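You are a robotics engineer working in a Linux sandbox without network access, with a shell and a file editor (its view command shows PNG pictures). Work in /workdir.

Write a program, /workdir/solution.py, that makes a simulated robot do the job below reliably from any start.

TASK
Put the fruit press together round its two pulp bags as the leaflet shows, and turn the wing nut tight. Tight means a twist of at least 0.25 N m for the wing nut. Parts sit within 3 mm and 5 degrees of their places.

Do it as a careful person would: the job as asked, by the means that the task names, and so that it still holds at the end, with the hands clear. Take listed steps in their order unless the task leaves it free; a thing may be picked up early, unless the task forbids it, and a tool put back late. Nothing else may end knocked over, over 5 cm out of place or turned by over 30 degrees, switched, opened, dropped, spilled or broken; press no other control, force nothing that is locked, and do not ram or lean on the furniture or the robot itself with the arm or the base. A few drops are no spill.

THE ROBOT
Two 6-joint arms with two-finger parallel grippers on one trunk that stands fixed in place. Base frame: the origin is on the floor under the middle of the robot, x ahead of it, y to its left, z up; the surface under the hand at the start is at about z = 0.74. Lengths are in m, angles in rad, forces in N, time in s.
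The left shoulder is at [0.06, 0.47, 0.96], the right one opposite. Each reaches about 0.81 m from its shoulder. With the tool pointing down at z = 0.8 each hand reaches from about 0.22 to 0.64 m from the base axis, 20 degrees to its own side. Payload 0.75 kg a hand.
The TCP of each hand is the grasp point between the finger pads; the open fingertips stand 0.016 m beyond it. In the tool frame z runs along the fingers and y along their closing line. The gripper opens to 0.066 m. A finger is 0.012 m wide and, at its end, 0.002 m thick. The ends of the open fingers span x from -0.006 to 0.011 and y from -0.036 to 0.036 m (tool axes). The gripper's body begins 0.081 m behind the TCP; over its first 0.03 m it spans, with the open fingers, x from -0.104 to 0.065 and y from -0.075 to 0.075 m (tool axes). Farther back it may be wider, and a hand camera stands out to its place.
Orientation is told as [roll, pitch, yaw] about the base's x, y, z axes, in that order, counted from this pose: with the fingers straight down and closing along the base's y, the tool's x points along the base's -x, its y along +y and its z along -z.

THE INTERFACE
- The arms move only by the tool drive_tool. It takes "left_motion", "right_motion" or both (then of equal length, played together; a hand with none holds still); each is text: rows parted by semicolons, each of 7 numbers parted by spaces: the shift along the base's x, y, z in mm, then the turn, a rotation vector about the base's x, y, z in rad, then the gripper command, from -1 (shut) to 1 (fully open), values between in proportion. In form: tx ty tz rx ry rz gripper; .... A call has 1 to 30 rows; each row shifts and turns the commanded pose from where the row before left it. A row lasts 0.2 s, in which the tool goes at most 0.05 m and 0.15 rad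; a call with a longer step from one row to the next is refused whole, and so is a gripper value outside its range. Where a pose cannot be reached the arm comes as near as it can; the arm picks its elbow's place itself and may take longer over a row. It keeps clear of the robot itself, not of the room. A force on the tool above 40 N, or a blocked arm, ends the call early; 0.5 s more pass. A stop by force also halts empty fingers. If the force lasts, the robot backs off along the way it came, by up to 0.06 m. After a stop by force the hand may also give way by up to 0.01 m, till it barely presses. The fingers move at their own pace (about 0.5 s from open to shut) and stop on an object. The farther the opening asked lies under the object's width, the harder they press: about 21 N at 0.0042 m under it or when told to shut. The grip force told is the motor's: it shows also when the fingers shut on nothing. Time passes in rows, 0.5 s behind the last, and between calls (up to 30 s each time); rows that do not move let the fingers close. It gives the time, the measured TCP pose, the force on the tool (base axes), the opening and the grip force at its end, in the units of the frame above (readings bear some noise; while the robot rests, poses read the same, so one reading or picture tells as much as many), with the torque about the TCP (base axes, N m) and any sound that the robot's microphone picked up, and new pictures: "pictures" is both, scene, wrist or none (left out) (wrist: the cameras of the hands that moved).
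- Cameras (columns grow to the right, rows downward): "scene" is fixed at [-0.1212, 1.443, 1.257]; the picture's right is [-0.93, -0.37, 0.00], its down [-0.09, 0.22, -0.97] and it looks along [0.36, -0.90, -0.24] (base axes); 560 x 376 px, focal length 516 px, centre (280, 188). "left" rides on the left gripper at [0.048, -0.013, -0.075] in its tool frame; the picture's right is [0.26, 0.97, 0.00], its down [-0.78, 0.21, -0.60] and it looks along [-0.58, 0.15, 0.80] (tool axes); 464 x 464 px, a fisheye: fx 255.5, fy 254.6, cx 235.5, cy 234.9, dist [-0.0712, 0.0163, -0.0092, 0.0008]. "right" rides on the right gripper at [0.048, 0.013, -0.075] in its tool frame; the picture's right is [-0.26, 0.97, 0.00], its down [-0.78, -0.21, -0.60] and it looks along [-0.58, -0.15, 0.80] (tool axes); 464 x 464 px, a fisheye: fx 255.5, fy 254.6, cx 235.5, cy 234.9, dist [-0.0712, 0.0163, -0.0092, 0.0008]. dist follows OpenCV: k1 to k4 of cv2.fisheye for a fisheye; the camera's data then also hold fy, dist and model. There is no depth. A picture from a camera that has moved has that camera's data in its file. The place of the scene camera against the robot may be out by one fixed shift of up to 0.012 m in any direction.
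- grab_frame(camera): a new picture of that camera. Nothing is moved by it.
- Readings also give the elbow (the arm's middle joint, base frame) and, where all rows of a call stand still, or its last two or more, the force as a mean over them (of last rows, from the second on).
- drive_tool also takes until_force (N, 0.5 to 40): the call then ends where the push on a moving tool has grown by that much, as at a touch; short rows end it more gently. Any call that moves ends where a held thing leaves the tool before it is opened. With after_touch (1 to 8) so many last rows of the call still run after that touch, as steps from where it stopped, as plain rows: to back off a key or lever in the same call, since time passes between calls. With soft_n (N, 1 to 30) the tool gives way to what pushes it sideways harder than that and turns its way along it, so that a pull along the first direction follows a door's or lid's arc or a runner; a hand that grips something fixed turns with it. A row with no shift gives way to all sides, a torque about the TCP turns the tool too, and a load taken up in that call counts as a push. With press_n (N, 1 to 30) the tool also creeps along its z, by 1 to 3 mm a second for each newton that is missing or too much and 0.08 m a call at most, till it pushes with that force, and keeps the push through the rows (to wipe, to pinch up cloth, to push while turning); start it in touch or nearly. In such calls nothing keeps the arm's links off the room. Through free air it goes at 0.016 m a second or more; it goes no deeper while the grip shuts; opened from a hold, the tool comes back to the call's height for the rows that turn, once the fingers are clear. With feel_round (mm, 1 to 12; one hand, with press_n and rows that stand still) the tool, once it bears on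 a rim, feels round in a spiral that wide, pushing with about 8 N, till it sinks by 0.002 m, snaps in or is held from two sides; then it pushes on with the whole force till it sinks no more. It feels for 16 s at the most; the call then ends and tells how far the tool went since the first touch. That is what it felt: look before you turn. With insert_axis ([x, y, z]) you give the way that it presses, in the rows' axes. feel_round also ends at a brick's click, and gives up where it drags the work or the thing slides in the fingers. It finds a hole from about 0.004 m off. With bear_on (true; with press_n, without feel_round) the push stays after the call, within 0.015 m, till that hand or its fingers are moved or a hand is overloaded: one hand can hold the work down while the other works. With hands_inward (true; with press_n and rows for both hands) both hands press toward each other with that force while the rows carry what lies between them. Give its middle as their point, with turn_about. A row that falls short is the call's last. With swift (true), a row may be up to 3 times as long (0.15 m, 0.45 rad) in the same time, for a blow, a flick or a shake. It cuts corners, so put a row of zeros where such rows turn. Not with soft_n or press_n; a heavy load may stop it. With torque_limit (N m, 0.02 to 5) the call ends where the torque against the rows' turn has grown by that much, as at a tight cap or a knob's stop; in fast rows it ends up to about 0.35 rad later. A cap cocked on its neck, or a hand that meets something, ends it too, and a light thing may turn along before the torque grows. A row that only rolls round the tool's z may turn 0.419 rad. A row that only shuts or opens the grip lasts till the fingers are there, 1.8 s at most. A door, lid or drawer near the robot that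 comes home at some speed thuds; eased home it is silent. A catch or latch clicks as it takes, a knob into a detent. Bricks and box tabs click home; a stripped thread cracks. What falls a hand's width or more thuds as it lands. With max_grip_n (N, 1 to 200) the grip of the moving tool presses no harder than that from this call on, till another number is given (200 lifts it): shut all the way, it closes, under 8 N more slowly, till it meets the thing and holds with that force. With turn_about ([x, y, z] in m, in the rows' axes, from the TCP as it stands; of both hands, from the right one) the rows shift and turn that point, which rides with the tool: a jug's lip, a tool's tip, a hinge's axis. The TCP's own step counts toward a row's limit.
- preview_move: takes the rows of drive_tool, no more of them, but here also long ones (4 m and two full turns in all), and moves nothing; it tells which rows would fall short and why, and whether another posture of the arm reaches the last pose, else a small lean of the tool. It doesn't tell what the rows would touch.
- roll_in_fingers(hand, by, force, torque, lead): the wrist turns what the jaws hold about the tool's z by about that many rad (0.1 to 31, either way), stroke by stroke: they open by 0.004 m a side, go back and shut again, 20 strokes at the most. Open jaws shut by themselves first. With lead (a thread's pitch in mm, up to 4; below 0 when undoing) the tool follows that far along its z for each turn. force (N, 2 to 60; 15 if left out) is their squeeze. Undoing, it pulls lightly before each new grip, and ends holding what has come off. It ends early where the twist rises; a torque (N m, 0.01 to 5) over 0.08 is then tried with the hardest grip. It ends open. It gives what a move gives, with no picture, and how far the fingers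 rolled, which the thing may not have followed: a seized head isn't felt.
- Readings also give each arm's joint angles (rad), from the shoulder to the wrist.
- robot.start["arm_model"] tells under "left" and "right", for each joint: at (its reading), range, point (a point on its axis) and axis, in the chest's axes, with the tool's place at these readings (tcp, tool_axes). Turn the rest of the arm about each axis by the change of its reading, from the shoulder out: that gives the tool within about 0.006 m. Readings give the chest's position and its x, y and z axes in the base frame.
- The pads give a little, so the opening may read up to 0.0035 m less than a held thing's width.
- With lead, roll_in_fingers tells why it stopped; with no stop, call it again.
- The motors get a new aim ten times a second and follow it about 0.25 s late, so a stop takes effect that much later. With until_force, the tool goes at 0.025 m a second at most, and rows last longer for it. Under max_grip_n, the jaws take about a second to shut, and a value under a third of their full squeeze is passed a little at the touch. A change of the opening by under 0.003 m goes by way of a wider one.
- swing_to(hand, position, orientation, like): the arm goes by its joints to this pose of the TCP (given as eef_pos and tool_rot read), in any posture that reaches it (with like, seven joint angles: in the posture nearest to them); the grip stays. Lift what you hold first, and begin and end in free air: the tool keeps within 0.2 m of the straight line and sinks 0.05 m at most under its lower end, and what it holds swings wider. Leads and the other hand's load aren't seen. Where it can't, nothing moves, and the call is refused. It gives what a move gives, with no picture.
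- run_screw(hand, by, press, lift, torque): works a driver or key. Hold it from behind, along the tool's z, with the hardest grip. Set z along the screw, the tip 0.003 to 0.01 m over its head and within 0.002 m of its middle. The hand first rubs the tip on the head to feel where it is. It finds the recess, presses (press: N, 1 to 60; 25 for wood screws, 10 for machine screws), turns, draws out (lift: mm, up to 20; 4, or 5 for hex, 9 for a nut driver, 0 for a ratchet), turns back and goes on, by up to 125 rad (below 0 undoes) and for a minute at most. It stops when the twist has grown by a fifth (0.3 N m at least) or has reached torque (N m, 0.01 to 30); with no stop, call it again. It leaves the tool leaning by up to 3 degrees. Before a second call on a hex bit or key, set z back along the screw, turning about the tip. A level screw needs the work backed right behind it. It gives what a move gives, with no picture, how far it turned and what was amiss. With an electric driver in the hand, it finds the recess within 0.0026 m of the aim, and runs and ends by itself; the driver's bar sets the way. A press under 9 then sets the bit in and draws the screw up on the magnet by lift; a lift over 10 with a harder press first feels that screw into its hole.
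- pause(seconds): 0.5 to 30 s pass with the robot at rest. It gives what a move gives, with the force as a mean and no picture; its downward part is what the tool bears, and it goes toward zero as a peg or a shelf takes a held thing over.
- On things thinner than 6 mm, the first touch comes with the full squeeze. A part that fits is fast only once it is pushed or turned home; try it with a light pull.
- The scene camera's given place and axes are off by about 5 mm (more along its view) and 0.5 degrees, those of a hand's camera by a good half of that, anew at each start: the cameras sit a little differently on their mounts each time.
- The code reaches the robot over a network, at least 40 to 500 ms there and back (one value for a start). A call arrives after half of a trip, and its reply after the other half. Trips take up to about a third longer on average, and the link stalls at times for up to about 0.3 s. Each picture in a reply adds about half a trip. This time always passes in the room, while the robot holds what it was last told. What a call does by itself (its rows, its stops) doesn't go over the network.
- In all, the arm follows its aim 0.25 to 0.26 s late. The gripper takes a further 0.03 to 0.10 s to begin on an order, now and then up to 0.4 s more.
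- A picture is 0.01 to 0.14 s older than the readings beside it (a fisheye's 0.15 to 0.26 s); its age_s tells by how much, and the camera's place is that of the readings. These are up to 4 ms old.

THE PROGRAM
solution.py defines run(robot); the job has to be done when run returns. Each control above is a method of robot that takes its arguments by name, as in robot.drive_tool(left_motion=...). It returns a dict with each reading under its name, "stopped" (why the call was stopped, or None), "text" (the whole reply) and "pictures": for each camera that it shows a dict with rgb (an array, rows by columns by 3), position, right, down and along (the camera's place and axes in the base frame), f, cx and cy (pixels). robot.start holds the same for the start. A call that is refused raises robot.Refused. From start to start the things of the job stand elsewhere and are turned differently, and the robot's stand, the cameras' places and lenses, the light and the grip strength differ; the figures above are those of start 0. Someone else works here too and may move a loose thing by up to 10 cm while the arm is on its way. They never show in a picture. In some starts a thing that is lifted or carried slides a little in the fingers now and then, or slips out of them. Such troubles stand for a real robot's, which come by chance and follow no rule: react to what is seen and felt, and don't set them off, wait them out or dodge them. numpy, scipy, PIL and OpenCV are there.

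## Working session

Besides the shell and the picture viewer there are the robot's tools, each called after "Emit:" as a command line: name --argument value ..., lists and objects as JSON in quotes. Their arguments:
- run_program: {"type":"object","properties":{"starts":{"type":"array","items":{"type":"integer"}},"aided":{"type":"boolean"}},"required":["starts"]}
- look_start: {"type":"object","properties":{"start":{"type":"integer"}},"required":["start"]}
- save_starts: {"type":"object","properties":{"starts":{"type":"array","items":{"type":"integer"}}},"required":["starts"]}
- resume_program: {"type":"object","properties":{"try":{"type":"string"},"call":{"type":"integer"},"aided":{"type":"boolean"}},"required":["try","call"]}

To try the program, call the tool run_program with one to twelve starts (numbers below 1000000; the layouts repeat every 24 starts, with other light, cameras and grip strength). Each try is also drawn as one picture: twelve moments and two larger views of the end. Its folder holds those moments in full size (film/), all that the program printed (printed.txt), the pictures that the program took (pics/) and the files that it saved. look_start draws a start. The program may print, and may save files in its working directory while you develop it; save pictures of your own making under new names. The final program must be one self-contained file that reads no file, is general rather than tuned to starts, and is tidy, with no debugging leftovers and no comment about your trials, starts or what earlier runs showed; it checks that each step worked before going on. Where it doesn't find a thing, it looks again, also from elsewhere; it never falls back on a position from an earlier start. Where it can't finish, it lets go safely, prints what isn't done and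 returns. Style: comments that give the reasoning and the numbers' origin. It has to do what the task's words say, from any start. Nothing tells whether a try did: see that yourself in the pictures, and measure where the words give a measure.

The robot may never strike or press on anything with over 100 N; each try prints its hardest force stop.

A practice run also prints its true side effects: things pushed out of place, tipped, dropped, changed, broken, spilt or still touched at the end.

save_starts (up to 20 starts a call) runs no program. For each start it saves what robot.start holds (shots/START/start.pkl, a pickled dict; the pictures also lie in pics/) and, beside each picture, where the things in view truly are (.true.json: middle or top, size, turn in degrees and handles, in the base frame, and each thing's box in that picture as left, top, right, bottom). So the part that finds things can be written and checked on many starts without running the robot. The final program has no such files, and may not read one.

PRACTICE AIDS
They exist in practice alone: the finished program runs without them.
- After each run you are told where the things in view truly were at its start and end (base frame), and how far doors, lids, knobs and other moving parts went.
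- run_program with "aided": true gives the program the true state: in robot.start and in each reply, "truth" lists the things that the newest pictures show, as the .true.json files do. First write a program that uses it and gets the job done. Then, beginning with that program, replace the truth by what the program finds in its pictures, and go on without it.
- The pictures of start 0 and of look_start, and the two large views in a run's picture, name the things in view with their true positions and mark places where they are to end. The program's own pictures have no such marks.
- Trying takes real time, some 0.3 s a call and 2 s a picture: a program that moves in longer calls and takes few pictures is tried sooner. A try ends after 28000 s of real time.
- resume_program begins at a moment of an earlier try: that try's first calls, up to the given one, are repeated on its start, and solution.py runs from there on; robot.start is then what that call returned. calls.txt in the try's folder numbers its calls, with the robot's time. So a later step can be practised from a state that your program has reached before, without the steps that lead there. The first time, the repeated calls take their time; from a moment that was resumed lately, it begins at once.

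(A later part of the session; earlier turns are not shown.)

```bash
cd /workdir; wc -l src/*.py dev/*.py; cat dev/build.py; cat dev/rec.py; cat dev/x3.py; cat dev/ed.py
```

```text
    34 src/00_head.py
   112 src/10_geometry.py
   218 src/20_arm.py
    47 src/25_hand.py
    36 src/27_colours.py
   306 src/30_shapes.py
   217 src/40_vision.py
   149 src/50_room.py
   214 src/55_finding.py
   263 src/60_eyes.py
   227 src/70_hands.py
   257 src/80_job.py
    27 dev/acc.py
   134 dev/base.py
     5 dev/build.py
    25 dev/cal1.py
    38 dev/cal2.py
     9 dev/cal3.py
    26 dev/cal4.py
    18 dev/cal5.py
    11 dev/crop.py
    45 dev/dry.py
    84 dev/e1.py
    10 dev/ed.py
    17 dev/fake.py
     7 dev/fg.py
    18 dev/fr.py
    10 dev/fr2.py
    73 dev/kin.py
    34 dev/lab.py
   122 dev/lib.py
     9 dev/lv.py
    33 dev/m_pan.py
    40 dev/m_parts.py
    19 dev/map.py
    14 dev/mont.py
    12 dev/montage.py
    11 dev/pv.py
    73 dev/rec.py
     7 dev/shots.py
    21 dev/slide.py
     9 dev/sv.py
    14 dev/t.py
    10 dev/t0.py
    14 dev/t2.py
    30 dev/t3.py
    15 dev/t4.py
    28 dev/t5.py
    13 dev/t6.py
    32 dev/t7.py
    12 dev/t8.py
    11 dev/tr.py
    15 dev/x1.py
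    29 dev/x2.py
     5 dev/x3.py
    29 dev/x4.py
    28 dev/x5.py
  3326 total
"""build.py [extra.py ...]: concatenates src/*.py (and dev extras) into solution.py"""
import sys,glob
s=''.join(open(f).read() for f in sorted(glob.glob('/workdir/src/*.py')))
for f in sys.argv[1:]: s+='\n'+open(f).read()
open('/workdir/solution.py','w').write(s.rstrip()+'\n'); compile(s,'solution.py','exec'); print(s.count('\n'),'lines')
import resource, pickle, time, traceback, os, sys, glob
BORN=time.time()
class Rec:
    me=None; truth=None
    def __init__(s,robot):
        s.r=robot; s.start=robot.start; s.Refused=robot.Refused; s.f=open('log.pkl','wb'); s.n=0; s.t=0; pickle.dump(('start',{},robot.start),s.f); Rec.me=s; s.o=open('notes.txt','w')
    def __getattr__(s,name):
        def call(**kw):
            if time.time()-BORN>2700 or s.n>1900: raise SystemError('dev cap')
            r=getattr(s.r,name)(**kw); s.n+=1; s.t=r.get('t',s.t); s.truth=r.get('truth') or s.truth; pickle.dump((name,kw,r),s.f); s.f.flush(); return r
        return call
def fmt(x):
    if isinstance(x,(float,np.floating)): return '%.3g'%x if abs(x)<1 else '%.1f'%x
    if isinstance(x,np.ndarray): return '['+' '.join('%.1f'%v if np.abs(x).max()>1 else '%.3f'%v for v in x.ravel())+']'
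    if isinstance(x,(list,tuple)): return '('+' '.join(map(fmt,x))+')'
    return str(x)
def note(*a):
    s=Rec.me
    if s: print(s.n,' '.join(map(fmt,a)),file=s.o,flush=True)
    else: print(*map(fmt,a))
CENTRES={PAN:(.0155,0,.1),BAG:(.0275,0,.04),STAVE:(0,0,.055),HOOP:(0,0,.0205),SCREEN:(0,0,.011),PLATE:(0,0,.025),WASHER:(0,0,.003),NUT:(0,0,.018)}
def shot(tag,view,items):
    s=Rec.me
    for sh,T in items:
        c=apply(T,CENTRES[sh]); tt=[t for t in getattr(s,'truth',None) or [] if t['name'] in(sh.name,'press '+sh.name)] if isinstance(s,Rec) else []
        if tt:
            t=min(tt,key=lambda t:norm(t['centre']-c)); period=2*np.pi/len([a for a in sh.alike if a[2,2]>0])
            note('   true',tag,(t['centre']-c)*1e3,'yaw',round(wrap((t['yaw']+{PAN:-90,BAG:90,STAVE:90,HOOP:-90}.get(sh,0))*DEG-yaw_of(T),period)/DEG),'tilt',t['tilt'],round(tilt_of(T)/DEG,1))
    if isinstance(s,Rec):
        with open('shots.pkl','ab') as f: pickle.dump((s.n,tag,view.arm.side,view.camera,view.arm.mount,view.opening,[(sh.name,T) for sh,T in items]),f)
def log_press(eyes,views):
    s=Rec.me
    if isinstance(s,Rec):
        with open('press.pkl','ab') as f: pickle.dump((s.n,[(v.call,v.arm.side,inv(v.pan),v.arm.mount,v.opening,v.arm.table_tint) for v in views],[(t.shape.name,t.in_pan,t.seat.T) for t in eyes.room.things if t.seat]),f)
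    note('check',len(views))
def named():
    N={k:v for k,v in globals().items() if isinstance(v,Shape)}
    for sh,L in SEATS.items():
        for i,p in enumerate(L): N['seat %s %d'%(sh.name,i)]=p
    for c in(Arm,Room,Thing,Eyes,Hands,Job,Calibration,Solids,Place,View): N[c.__name__]=c
    N['robot']=Rec.me; return N
def checkpoint(job,what=''):
    ids={id(v):k for k,v in named().items() if v is not None}
    def flat(o):
        if id(o) in ids: return ('@',ids[id(o)])
        if type(o).__name__ in('Arm','Room','Thing','Eyes','Hands','Job','Calibration','Solids'):
            if id(o) not in seen: seen[id(o)]=None; seen[id(o)]=(type(o).__name__,{k:flat(v) for k,v in o.__dict__.items() if k not in('views',)})
            return ('#',id(o))
        if type(o) in(list,tuple): return (type(o).__name__,[flat(v) for v in o])
        if type(o) is dict: return ('dict',[(flat(k),flat(v)) for k,v in o.items() if k!='pictures'])
        return ('=',o)
    seen={}; top=flat(job); pickle.dump((top,seen),open('state_%d.pkl'%Rec.me.n,'wb')); note('checkpoint',what,'t',Rec.me.t,'cpu',time.process_time(),'MB',resource.getrusage(0).ru_maxrss//1000)
DEFAULTS=dict(Thing=dict(lost=False),Arm=dict(load_width=0),Job=dict(tight=False,strokes=0,pulls=0,pan_is_near=False,setbacks_in_a_row=0))
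def restore(path):
    top,seen=pickle.load(open(path,'rb')); N=named(); objs={i:object.__new__(N[c]) for i,(c,d) in seen.items()}
    def un(x):
        k,v=x
        return N[v] if k=='@' else objs[v] if k=='#' else v if k=='=' else {un(a):un(b) for a,b in v} if k=='dict' else {'list':list,'tuple':tuple}[k](map(un,v))
    for i,(c,d) in seen.items(): objs[i].__dict__.update(DEFAULTS.get(c,{}),**{k:un(v) for k,v in d.items()})
    for o in objs.values():
        if type(o) is Thing and getattr(o,'mishaps',np.zeros((0,0))).shape[1]!=len(o.shape.grips): o.mishaps=np.zeros((2,len(o.shape.grips)))
    return un(top)
def dev_job(robot):
    """a fresh job, or the saved one whose readings match a resumed start"""
    robot=Rec(robot)
    if robot.start.get('t',0)<1: return Job(robot)
    for f in sorted(glob.glob('/workdir/runs/*_%s/state_*.pkl'%os.getcwd().split('_')[-1]),key=os.path.getmtime)[::-1]:
        seen=pickle.load(open(f,'rb'))[1]
        rs=[dict((k[1],v[1]) for k,v in d['reply'][1]) for c,d in seen.values() if c=='Arm']; r=max(rs,key=lambda r:r['t'])
        same=all(np.abs(np.array([v[1] for v in r[k]])-robot.start[k]).max()<.002 for k in('left_eef_pos','right_eef_pos'))
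        if -1<robot.start['t']-r['t']<40 and same:
            robot.n=int(f.split('_')[-1][:-4]); note('resumed',f); job=restore(f); return job
    raise RuntimeError('no state for t=%s in %s'%(robot.start['t'],os.getcwd()))
def run(robot):
    job=dev_job(robot)
    try: job.run()
    except Exception as e:
        note(traceback.format_exc()); print('FAILED',Rec.me.n,repr(e))
"""ed(file, old, new, ...) : exact replacements"""
def ed(f,*a):
    import glob
    f=glob.glob('/workdir/src/'+f+'*')[0] if '/' not in f else f; s=open(f).read()
    for o,n in zip(a[::2],a[1::2]):
        if isinstance(o,tuple):
            i=s.index(o[0]); j=s.index(o[1],i+(o[0]!=o[1])) if o[1] else len(s); s=s[:i]+n+s[j:]
        else:
            assert s.count(o)==1,(s.count(o),o); s=s.replace(o,n)
    open(f,'w').write(s)
```

```bash
cd /workdir; cat src/70_hands.py src/80_job.py
```

```text
# ---------------------------------------------------------------- picking and placing
LIFT = 0.045  # takes the fingers clear of a part, or a part out of the rack


class Place(NamedTuple):
    """Where a part is to go."""
    T: np.ndarray  # in the pan's axes if it is in the press, else in the room's
    in_press: bool = False
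    catches: tuple = ()  # the heights over the place at which the part may catch on a rim
    drop: float = 0.0  # from how high it may be let slide home where the fingers have no room
    feel: bool = False  # whether the hand may feel for the way in; a tall part would tip in the fingers
    play: bool = False  # whether the part stays wherever it is set down, with nothing to guide it

    @property
    def lift(self):
        """How far above the place the part, or the fingers that have let it go, are free."""
        return max((LIFT, *(catch + 0.015 for catch in self.catches)))


class Hands:
    def __init__(self, room, eyes):
        self.room, self.eyes = room, eyes

    def pose_of(self, place):
        return self.eyes.pan.T @ place.T if place.in_press else place.T

    def place_costs(self, arm, thing, place):
        """As Room.holds, for each height of letting go; and these heights. If the thing is in the hand,
        the only grip is the one that it has."""
        drops, held = np.linspace(0, place.drop, 1 + math.ceil(place.drop / 0.004)), bool(arm.load)
        grips = [Grip(inv(arm.load[1]), arm.opening + 0.002, 0, 0)] if held else None
        return np.array([self.room.holds(arm, thing, shifted(self.pose_of(place), drop * UP), place.lift - drop,
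                                         grips, True, held) + 50 * drop for drop in drops]), drops

    def place_table(self, thing, place):
        """The cost of putting the thing there, for each arm (rows) and grip (columns)."""
        return np.array([self.place_costs(arm, thing, place)[0].min((0, 1)) for arm in self.room.arms])

    def pick_table(self, thing, place=None):
        """The same for taking it from where it is, or from the place."""
        T, lift = (self.pose_of(place), place.lift) if place else (thing.T, LIFT)
        return np.array([self.room.holds(arm, thing, T, lift).min(0) for arm in self.room.arms]) + 0.3 * thing.mishaps

    def pick(self, arm, thing, index):
        """Takes the thing with its grip of that index."""
        shape, room = thing.shape, self.room
        grip, lift = shape.grips[index], thing.seat.lift if thing.seat else LIFT
        costs = room.holds(arm, thing, thing.T, lift, [grip])[:, 0]
        q = arm.ik(thing.T @ shape.alike @ grip.T)
        attitude = shape.alike[np.argmin(costs + 0.1 * np.nan_to_num(norm(q[:, 3:] - [0, 1.3, 0], axis=1)))]
        thing.T = thing.T @ attitude
        room.go(arm, arm.ik(shifted(thing.T @ grip.T, lift * UP)))
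        if arm.grip < FULL_OPENING:
            arm.set_grip(FULL_OPENING)
        # One view cannot tell the distance well, so the part's height is taken as known.
        views, doubt = unexplained(room, [self.eyes.look(arm)], [thing]), spread(0.003, 0.003, 0.0004, 0.01, 0.01, 0.05)
        fit = refined(room, shape, thing.T, doubt, views, [thing], 7)
        note("pick", shape.name, arm.side, index, fit.quality, fit.score, fit.count, gap(fit.T, thing.T) * 1e3)  #dev
        shot("pick", views[0], [(shape, fit.T)])  #dev
        if fit.score < 0.5 or fit.quality < 0.1:
            raise Lost(thing)
        thing.T, tool = fit.T, fit.T @ grip.T
        arm.set_grip(grip.opening)
        arm.approach(shifted(tool, 0.024 * UP), PAD)
        for stop in (0.008, 0):
            if not arm.sink(lambda: -arm.miss(tool, PAD)[2], stop):
                raise Lost(thing, "was in the way of the fingers")
            note("down", arm.miss(shifted(tool, stop * UP), PAD) * 1e3)  #dev
        arm.set_grip(0)
        note("shut", arm.opening, grip.width, arm.miss(tool, PAD) * 1e3)  #dev
        if not -0.006 < arm.opening - grip.width < 0.004:
            raise Lost(thing, "was missed by the fingers")
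        held = inv(arm.tool) @ thing.T
        held[1, 3] = inv(grip.T)[1, 3]  # the fingers have centred it
        arm.load, arm.load_width, thing.seat = (thing, held), arm.opening, None
        arm.slide(lift * UP, rest=2)
        self.eyes.in_hand(self.eyes.look(arm), play=2)

    def hover(self, arm, place):
        """Holds the load just above its place, as the hand's camera sees both. Returns the load's
        goal, its attitude there, and from how high it has to be let go."""
        thing, shape, eyes = arm.load[0], arm.load[0].shape, self.eyes
        top = max((*place.catches, 0.004))
        for _ in range(3):
            held = arm.load[1]
            costs, drops = self.place_costs(arm, thing, place)
            if not np.isfinite(costs.min()):
                raise NoWay("no room to put the %s down" % shape.name)
            costs += 0.02 * np.nan_to_num(norm(arm.ik(self.pose_of(place) @ shape.alike @ inv(held)) - arm.q, axis=1))[:, None]
            drop, attitude, _ = np.unravel_index(costs.argmin(), costs.shape)
            goal = self.pose_of(place) @ shape.alike[attitude]
            note("put", shape.name, arm.side, place.in_press, costs.min(), drops[drop])  #dev
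            self.room.go(arm, arm.ik(shifted(goal, (top + 0.016) * UP) @ inv(held)))
            view = eyes.look(arm)
            eyes.in_hand(view)
            if place.in_press:
                pan = eyes.sight_pan(view)
                if pan is None:
                    raise Lost(eyes.pan)
                goal = pan @ place.T @ shape.alike[attitude]
            if norm(gap(arm.load[1], held)[3:]) < 0.06:
                break
        return goal, shape.alike[attitude], drops[drop]

    def lower(self, arm, place, goal, drop):
        """Lowers the load in short steps, so that it is not forced if it catches on a rim; then the
        hand feels for the way in. Tells whether the load came down to the drop. With no drop it is
        lowered till it bears, because pictures tell least well how far down it hangs."""
        tool = goal @ inv(arm.load[1])
        point = apply(inv(tool), self.pose_of(place)[:3, 3])
        top = max((*place.catches, 0.004))
        stops = [catch - depth for catch in place.catches for depth in (0.006, 0.013)]
        stops = sorted([stop for stop in (*stops, *np.arange(drop + 0.005, top - 0.02, 0.025)) if stop > drop + 0.003]
                       + ([drop] if drop else [-0.005, -0.011, -0.017]), reverse=True)

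        def height():
            return -arm.miss(tool, point)[2]

        arm.approach(shifted(tool, (top + 0.005) * UP), point, 0.001)
        for stop in stops:
            if height() > stop + 0.003 and not arm.sink(height, stop):
                caught = height()
                note("caught", stop, arm.miss(tool, point) * 1e3, arm.reply[arm.side + "_force"])  #dev
                if caught < max(place.drop + 0.002, min(0.004, top / 2)):
                    return True
                if not place.feel:
                    return caught < min(place.catches or (0.025,)) - 0.009  # past the rim it finds its own way
                arm.relax()
                arm.slide(0.003 * UP)
                arm.feel()
                note("felt", arm.miss(tool, point) * 1e3)  #dev
                if height() > max(caught - 0.003, drop + 0.004):
                    return False
            note("down", stop, arm.miss(shifted(tool, stop * UP), point) * 1e3, arm.reply[arm.side + "_force"])  #dev
        return height() < drop + 0.004

    def true_up(self, arm, goal):
        """Bearing down bends the arm, which pushes the load aside. This sets it straight again."""
        tool, point = goal @ inv(arm.load[1]), apply(arm.load[1], arm.load[0].shape.middle)
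        arm.relax()
        miss = arm.miss(tool, point)
        note("aside", miss * 1e3)  #dev
        if norm(miss[:2]) > 0.0012 or abs(miss[5]) > 0.025:
            arm.approach(shifted(tool, (0.003 - miss[2]) * UP), point, 0.001)

    def let_go(self, arm, lift):
        """Opens as far as there is room, and draws the fingers off upward."""
        thing, _ = arm.load
        arm.relax()
        openings = np.minimum(arm.opening + 0.002 + np.array([LET_GO, 0.008, 0.012]), FULL_OPENING)
        room = self.room.clearance(arm, np.array([arm.q] * 3), openings, [thing])
        arm.load = None
        arm.set_grip(openings[np.argmax(np.minimum(room, 0.002) + 0.1 * openings)])
        arm.slide(lift * UP)

    def put(self, arm, place):
        """Lowers the load onto its place and lets go."""
        thing, _ = arm.load
        for _ in range(6):
            goal, attitude, drop = self.hover(arm, place)
            if self.lower(arm, place, goal, drop):
                break
            arm.relax()
            arm.slide((goal[2, 3] + place.lift - (arm.tool @ arm.load[1])[2, 3]) * UP)
        else:
            raise Trouble("the %s does not go into its place" % thing.shape.name)
        if place.play:
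            self.true_up(arm, goal)
        thing.T = goal
        self.let_go(arm, max(LIFT, place.lift - drop))
        if place.in_press:
            thing.seat, thing.in_pan = place, place.T @ attitude
            self.eyes.calibration.pan_may_have_moved(0.001, 0.005)
            self.eyes.inspect(arm)

    def back_off(self, arm):
        """After a setback: eases the hand, and takes it up out of whatever it was doing."""
        if arm.parked or arm.tool[2, 3] > TABLE + SPINDLE_TOP + 0.06 and not arm.aim_is_guess:
            return
        arm.relax()
        if not arm.load:
            arm.set_grip(max(arm.grip, arm.opening + 0.012))
        arm.slide(LIFT * UP)

    def carry(self, thing, place):
        costs = self.pick_table(thing) + self.place_table(thing, place)
        if not np.isfinite(costs.min()):
            raise NoWay("no hand can take the %s there" % thing.shape.name)
        arm, index = np.unravel_index(costs.argmin(), costs.shape)
        thing.mishaps[arm, index] += 1  # unless all goes well
        self.pick(self.room.arms[arm], thing, index)
        self.put(self.room.arms[arm], place)
        thing.mishaps[arm, index] -= 1

    def free_spots(self, thing, count):
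        """Random places on level ground where the thing stands well clear of the others."""
        room, shape = self.room, thing.shape
        points = np.c_[RANDOM.uniform((0.2, -0.55), (0.6, 0.55), (4000, 2)), np.zeros(4000)]
        points[:, 2] = room.lookup(room.height, points)
        radius = norm((shape.skin - shape.middle)[:, :2], axis=1).max()
        rim = points[:, None] + (radius + 0.015) * heading(np.arange(12) * np.pi / 6)
        level = (room.lookup(room.table, rim) & (room.lookup(room.height, rim) == points[:, 2:])
                 & (room.lookup(room.lowest, rim) == points[:, 2:])).all(1)
        points = points[level & (room.distance(points + 0.01 * UP, [thing], ground=False) > radius + 0.025)][:count]
        R = rz(RANDOM.uniform(0, 2 * np.pi, len(points)))
        return [Place(T, drop=0.004) for T in pose(points - R @ (shape.middle * [1, 1, 0]), R)]

    def best_stop(self, thing, stops, onward):
        """The best of the stops on the thing's way to a place whose costs are onward, and its cost."""
        first, best = self.pick_table(thing), (None, np.inf)
        for stop in stops:
            there = self.pick_table(thing, stop)
            cost = (first + there).min() + (there + onward).min()
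            if cost < best[1]:
                best = stop, cost
        return best

    def bring(self, thing, place, stops=None, onward=None):
        """Takes the thing to the place, by way of a stop where it changes hands or grips if need be."""
        onward = self.place_table(thing, place)
        direct = (self.pick_table(thing) + onward).min()
        if direct > 1.5:
            stop, cost = self.best_stop(thing, self.free_spots(thing, 120) if stops is None else stops, onward)
            note("relay", thing.shape.name, direct, cost)  #dev
            if cost + 1 < direct:
                self.carry(thing, stop)
        self.carry(thing, place)
# ---------------------------------------------------------------- the job
def seat(height, catches, drop=0.0, turn=0.0, radius=0.0, play=False):
    """A place in the press; all heights are over the table."""
    return Place(pose(radius * heading(turn) + height * UP, rz(turn)), True, tuple(c - height for c in catches), drop,
                 SPINDLE_TOP in catches, play)


SCREEN_TOP = 0.048
BAG_TOP, STAVE_TOP = SCREEN_TOP + 0.08, 0.155
HUB_TOP = BAG_TOP + 0.05
SEATS = {SCREEN: [seat(SCREEN_TOP - 0.003, [SPINDLE_TOP, SOCKET_TOP], 0.032)],
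         BAG: [seat(SCREEN_TOP, [SCREEN_TOP + 0.019], 0.012, turn, 0.0015, play=True) for turn in (0, np.pi)],
         STAVE: [seat(STAVE_TOP - 0.11, [SOCKET_TOP], 0, k * np.pi / 4, SOCKET_RADIUS) for k in range(8)],
         HOOP: [seat(STAVE_TOP - 0.018, [STAVE_TOP], play=True)],
         PLATE: [seat(BAG_TOP, [SPINDLE_TOP, STAVE_TOP + 0.003])],
         WASHER: [seat(HUB_TOP, [SPINDLE_TOP], 0.004)],
         NUT: [seat(SPINDLE_TOP - 0.005, [SPINDLE_TOP])]}  # that far it sinks before its thread bites


# The robot refuses to aim a low hand nearer to its bench than this, and in pulling the pan the hand
# trails its aim by the stretch (20 N at 0.5 N a mm).
NEAREST_PULL, STRETCH = 0.204, 0.04


# The task asks for 0.25 N m; the motor's friction blurs the reading. Once the nut bears, its twist
# grows by about 1 N m a radian. A stroke ends where, rolled back by half a turn, the next can begin.
TIGHT, NUT_STIFFNESS, STROKE_END = 0.42, 1.0, 1.9


class Job:
    def __init__(self, robot):
        self.room = Room([Arm(robot, "left"), Arm(robot, "right")])
        self.eyes = Eyes(robot, self.room)
        self.hands = Hands(self.room, self.eyes)
        self.pan_is_near = self.tight = False
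        self.pulls = self.strokes = self.setbacks_in_a_row = 0
        for arm in self.room.arms:
            find_mount(arm, robot.start["pictures"][arm.side])

    def loose(self, shape):
        return [thing for thing in self.room.things if thing.shape is shape and not thing.seat]

    def free_seats(self, shape):
        return [seat for seat in SEATS[shape] if all(thing.seat is not seat for thing in self.room.things)]

    def pan_target(self):
        """Where the pan had best stand, and the things in its way there. For the nut one hand must
        reach it straight from above; the nearer it is to the staves' hand, the fewer change hands."""
        room, pan = self.room, self.eyes.pan
        shifts = np.c_[grid(np.arange(-0.26, 0.011, 0.005), np.arange(-0.1, 0.101, 0.005)), np.zeros(55 * 41)]
        way = pan.T[:3, 3] + shifts[:, None] * np.linspace(0.25, 1, 7)[:, None]
        # The pan swings round by some degrees as it is pulled, so its feet need room.
        margin = CELL * ndimage.distance_transform_edt(room.table & (room.height == TABLE))
        feet = room.lookup(margin, way[:, :, None] + FEET @ pan.T[:3, :3].T).min(2)
        left, right = (norm((way[:, -1] - arm.shoulder)[:, :2], axis=1) for arm in room.arms)
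        cost = (20 * np.maximum(0, np.minimum(left, right) - 0.51) + 2 * np.maximum(0, left - 0.5)
                + 100 * np.maximum(0, NEAREST_PULL + STRETCH + PAN_RADIUS - way[:, -1, 0])
                + 0.5 * np.maximum(0, right - 0.55) + 0.3 * norm(shifts, axis=1)
                + 40 * np.maximum(0, 0.035 - feet[:, -1]) + 40 * np.maximum(0, 0.025 - feet.min(1)))
        spout = way + 0.12 * pan.T[:3, 0]
        blocked = {}
        for thing in room.things:
            if thing is not pan and not thing.seat:
                skin = apply(thing.T, thing.shape.skin)[::3, :2]
                body, tip = (norm(at[..., None, :2] - skin, axis=-1).min((1, 2)) for at in (way, spout))
                blocked[thing] = (body < PAN_RADIUS + 0.025) | (tip < 0.04)
                cost = cost + blocked[thing] * (1.0 if thing.shape is STAVE else 0.06)
        cost[norm(shifts, axis=1).argmin()] -= 0.1 + 0.3 * self.pulls  # a small gain is not worth another pull
        best = cost.argmin()
        note("target", shifts[best], cost[best], left[best], right[best], feet[best].min())  #dev
        return shifts[best], [thing for thing in blocked if blocked[thing][best]]

    def clear_away(self, thing, shift):
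        """Sets a thing down out of the pan's way, where it can be taken on to its seat."""
        room, hands, pan = self.room, self.hands, self.eyes.pan
        ghosts = [Thing(PAN, shifted(pan.T, share * shift)) for share in (0.5, 1)]
        room.things += ghosts
        stops = hands.free_spots(thing, 120)
        room.things = room.things[:-2]
        place = SEATS[thing.shape][0]
        pan.T, T = ghosts[1].T, pan.T
        onward = np.minimum(hands.place_table(thing, place), 3)
        pan.T = T
        stop, _ = hands.best_stop(thing, stops, onward)
        if stop is None:
            raise NoWay("no place to put the %s aside" % thing.shape.name)
        hands.carry(thing, stop)

    def drag_pan(self, shift):
        """Pulls the pan by its rim, which is gripped as nearly ahead of its middle as can be,
        with the fingertips just above the spout."""
        room, pan = self.room, self.eyes.pan
        ahead, choices = math.atan2(shift[1], shift[0]), []
        aside, lean, flip = grid(np.radians(np.arange(-60, 61, 5)), np.radians([-15, 0, 10, 20]), [-1, 1]).T
        R = leaning(ahead + aside + np.pi, lean, flip * np.pi / 2)
        tools = pose(pan.T[:3, 3] + 0.103 * heading(ahead + aside) + 0.0575 * UP - R @ PAD, R)
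        for arm in room.arms:
            q = arm.ik(np.stack([shifted(tools, step) for step in (0 * UP, LIFT * UP, shift + 0.04 * unit(shift),
                                                                   shift + LIFT * UP)]))
            slack = arm.slack(q).min(0)
            for i in np.flatnonzero(slack > 0.05):
                if room.clearance(arm, q[[0, 1, 3], i], 0.024, [pan]).min() > 0.005:
                    choices.append((2 * abs(aside[i]) + abs(lean[i]) + 3 * max(0, 0.25 - slack[i]), arm, tools[i]))
        if not choices:
            raise NoWay("no hand can reach the pan's rim")
        cost, arm, tool = min(choices, key=lambda choice: choice[0])
        note("drag", arm.side, cost)  #dev
        room.go(arm, arm.ik(shifted(tool, LIFT * UP)))
        held, seen = inv(pan.T) @ tool, self.eyes.sight_pan(self.eyes.look(arm))
        if seen is None:
            raise Lost(pan)
        tool = seen @ held
        arm.set_grip(0.024)
        arm.approach(shifted(tool, 0.02 * UP), PAD, 0.002)
        arm.slide(arm.miss(tool, PAD)[2] * UP, 0.3)
        arm.set_grip(0)
        note("rim", arm.opening, arm.miss(tool, PAD) * 1e3)  #dev
        for pull in range(3):  # further pulls make up for the stretch
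            short = arm.miss(shifted(tool, shift), PAD)[:3] * [1, 1, 0]
            note("pull", arm.opening, arm.miss(shifted(tool, shift), PAD) * 1e3, arm.reply[arm.side + "_force"])  #dev
            if short @ unit(shift) < 0.005 or arm.miss(arm.fk(arm.plan), PAD)[:3] @ unit(shift) > 1.4 * STRETCH:
                break
            share = (arm.fk(arm.aim)[0, 3] - NEAREST_PULL) / max(-short[0], 0.001)
            arm.slide(short * np.clip(share, 0, min(1, STRETCH / norm(short)) if pull else 1), 0.2)
        note("pulled", arm.opening, arm.miss(shifted(tool, shift), PAD) * 1e3, arm.reply[arm.side + "_force"])  #dev
        arm.relax()
        pan.T = shifted(pan.T, (arm.tool - tool)[:3, 3] * [1, 1, 0])
        self.pulls += 1
        arm.set_grip(0.024)
        arm.slide(0.05 * UP)
        pan.lost = True

    def pull_pan_near(self):
        shift, things = self.pan_target()
        if norm(shift) < 0.012:
            self.pan_is_near = True
        elif things:
            self.clear_away(things[0], shift)
        else:
            self.drag_pan(shift)

    def fit_next(self, shape):
        """Puts in one part of this kind. Parts are matched with seats so that the grips suit both,
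        and the seat that would be hardest to fill last comes first."""
        room, hands = self.room, self.hands
        things, seats = self.loose(shape), self.free_seats(shape)
        picks = np.array([hands.pick_table(thing) for thing in things])
        costs = np.array([(picks + hands.place_table(things[0], seat)).min((1, 2)) for seat in seats])
        costs = np.minimum(costs, 5 + np.minimum(picks.min((1, 2)), 5))
        partners = linear_sum_assignment(costs)[1]
        late = []
        for seat, partner in zip(seats, partners):
            others = [Thing(shape, hands.pose_of(other)) for other in seats if other is not seat]
            room.things += others
            late.append((picks[partner] + hands.place_table(things[0], seat)).min())
            room.things = room.things[:len(room.things) - len(others)]
        first = np.lexsort((costs[np.arange(len(seats)), partners], np.minimum(late, 9)))[-1]
        note("next", shape.name, costs[np.arange(len(seats)), partners], np.array(late), first)  #dev
        stops = [seat for seat in seats if seat is not seats[first]] if shape is STAVE else None
        hands.bring(things[partners[first]], seats[first], stops)

    def deliver(self, arm):
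        """Gets rid of a load that a setback has left in the hand: to its seat, or else to the table."""
        hands, thing = self.hands, arm.load[0]
        seats = self.free_seats(thing.shape) if self.pan_is_near and thing.shape is self.next_shape() else []
        for places in (seats if self.setbacks_in_a_row < 2 else [], hands.free_spots(thing, 120)):
            costs = [hands.place_costs(arm, thing, place)[0].min() for place in places]
            if np.isfinite(costs).any():
                return hands.put(arm, places[np.argmin(costs)])
        raise NoWay("no room to put the %s down" % thing.shape.name)

    def turn_nut(self):
        """One stroke: a hand takes the nut's hub from above and rolls till it is tight, or half a turn."""
        room, eyes, grip = self.room, self.eyes, NUT.grips[0]
        nut = next(thing for thing in room.things if thing.shape is NUT)
        above = shifted(nut.T @ NUT.alike @ grip.T, LIFT * UP)
        arm = min(room.arms, key=lambda arm: norm(nut.middle - arm.shoulder))
        q = arm.ik(above)
        if np.isnan(q).any():
            raise NoWay("no hand reaches the wing nut from above")
        attitude = np.argmin(np.abs(q[:, 5] - (STROKE_END - np.pi)))
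        room.go(arm, q[attitude])
        view = eyes.look(arm)
        pan = eyes.sight_pan(view)
        if pan is None:
            raise Lost(eyes.pan)
        fit = refined(room, NUT, pan @ nut.in_pan @ NUT.alike[attitude], spread(0.0007, 0.0007, 0.002, 0.01, 0.01, 0.1),
                      [view], [nut], 7)
        seen = inv(pan) @ fit.T
        note("nut", fit.quality, fit.score, fit.count, seen[:3, 3] * 1e3, wrap(yaw_of(seen) - yaw_of(nut.in_pan), np.pi))  #dev
        shot("nut", view, [(NUT, fit.T)])  #dev
        nut.in_pan = pose(seen[2, 3] * UP, rz(yaw_of(seen)))
        tool = pose(apply(pan, seen[2, 3] * UP), rz(yaw_of(fit.T))) @ grip.T
        arm.set_grip(grip.opening + 0.006)
        arm.approach(shifted(tool, 0.024 * UP) @ pose(R=rz(-0.06)), PAD)
        friction = arm.roll(0.06)
        if not arm.sink(lambda: -arm.miss(tool, PAD)[2], 0):
            raise Trouble("the fingers do not go over the wing nut")
        arm.set_grip(0)
        start, twist, twists = arm.q[5], 0.0, []
        while twist < TIGHT and arm.plan[5] < STROKE_END - 0.01:
            step = np.clip((TIGHT - twist) / NUT_STIFFNESS, 0.07, 0.36)
            twist = arm.roll(min(step, STROKE_END - arm.plan[5])) - friction
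            twists.append(twist)  #dev
        note("stroke", friction, arm.opening, np.array(twists))  #dev
        self.tight, self.strokes = twist >= TIGHT, self.strokes + 1
        nut.in_pan = nut.in_pan @ pose(R=rz(start - arm.q[5]))
        arm.relax()
        arm.set_grip(grip.opening + 0.006)
        arm.slide(LIFT * UP)
        eyes.follow_pan()
        if self.tight:
            eyes.inspect(arm)

    def next_shape(self):
        return next((shape for shape in SEATS if self.free_seats(shape)), None)

    def step(self):
        """Does the next thing that is due, by what is known now."""
        room, eyes = self.room, self.eyes
        loaded, lost = [arm for arm in room.arms if arm.load], [thing for thing in room.things if thing.lost]
        if eyes.pan is None or room.unknown_top:
            for arm in room.arms:
                room.park(arm)
            eyes.start_over()
        elif eyes.pan.lost:
            eyes.refind_pan()
        elif loaded:
            self.deliver(loaded[0])
        elif lost:
            eyes.refind(lost[0])
        elif not self.pan_is_near:
            self.pull_pan_near()
        elif self.next_shape():
            self.fit_next(self.next_shape())
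        else:
            self.turn_nut()

    def run(self):
        setbacks = 0
        while not self.tight and setbacks < 12 and self.setbacks_in_a_row < 5 and self.strokes < 24:
            try:
                checkpoint(self, getattr(self.next_shape(), "name", "stroke"))  #dev
                self.step()
                self.setbacks_in_a_row = 0
            except Trouble as trouble:
                note("TROUBLE", trouble)  #dev
                setbacks += 1
                self.setbacks_in_a_row += 1
                for arm in self.room.arms:
                    with contextlib.suppress(Trouble):
                        self.hands.back_off(arm)
        checkpoint(self, "end")  #dev
        for arm in self.room.arms:
            with contextlib.suppress(Trouble):
                self.room.park(arm)
        print(getattr(self.next_shape(), "name", self.tight), setbacks)  #dev
```

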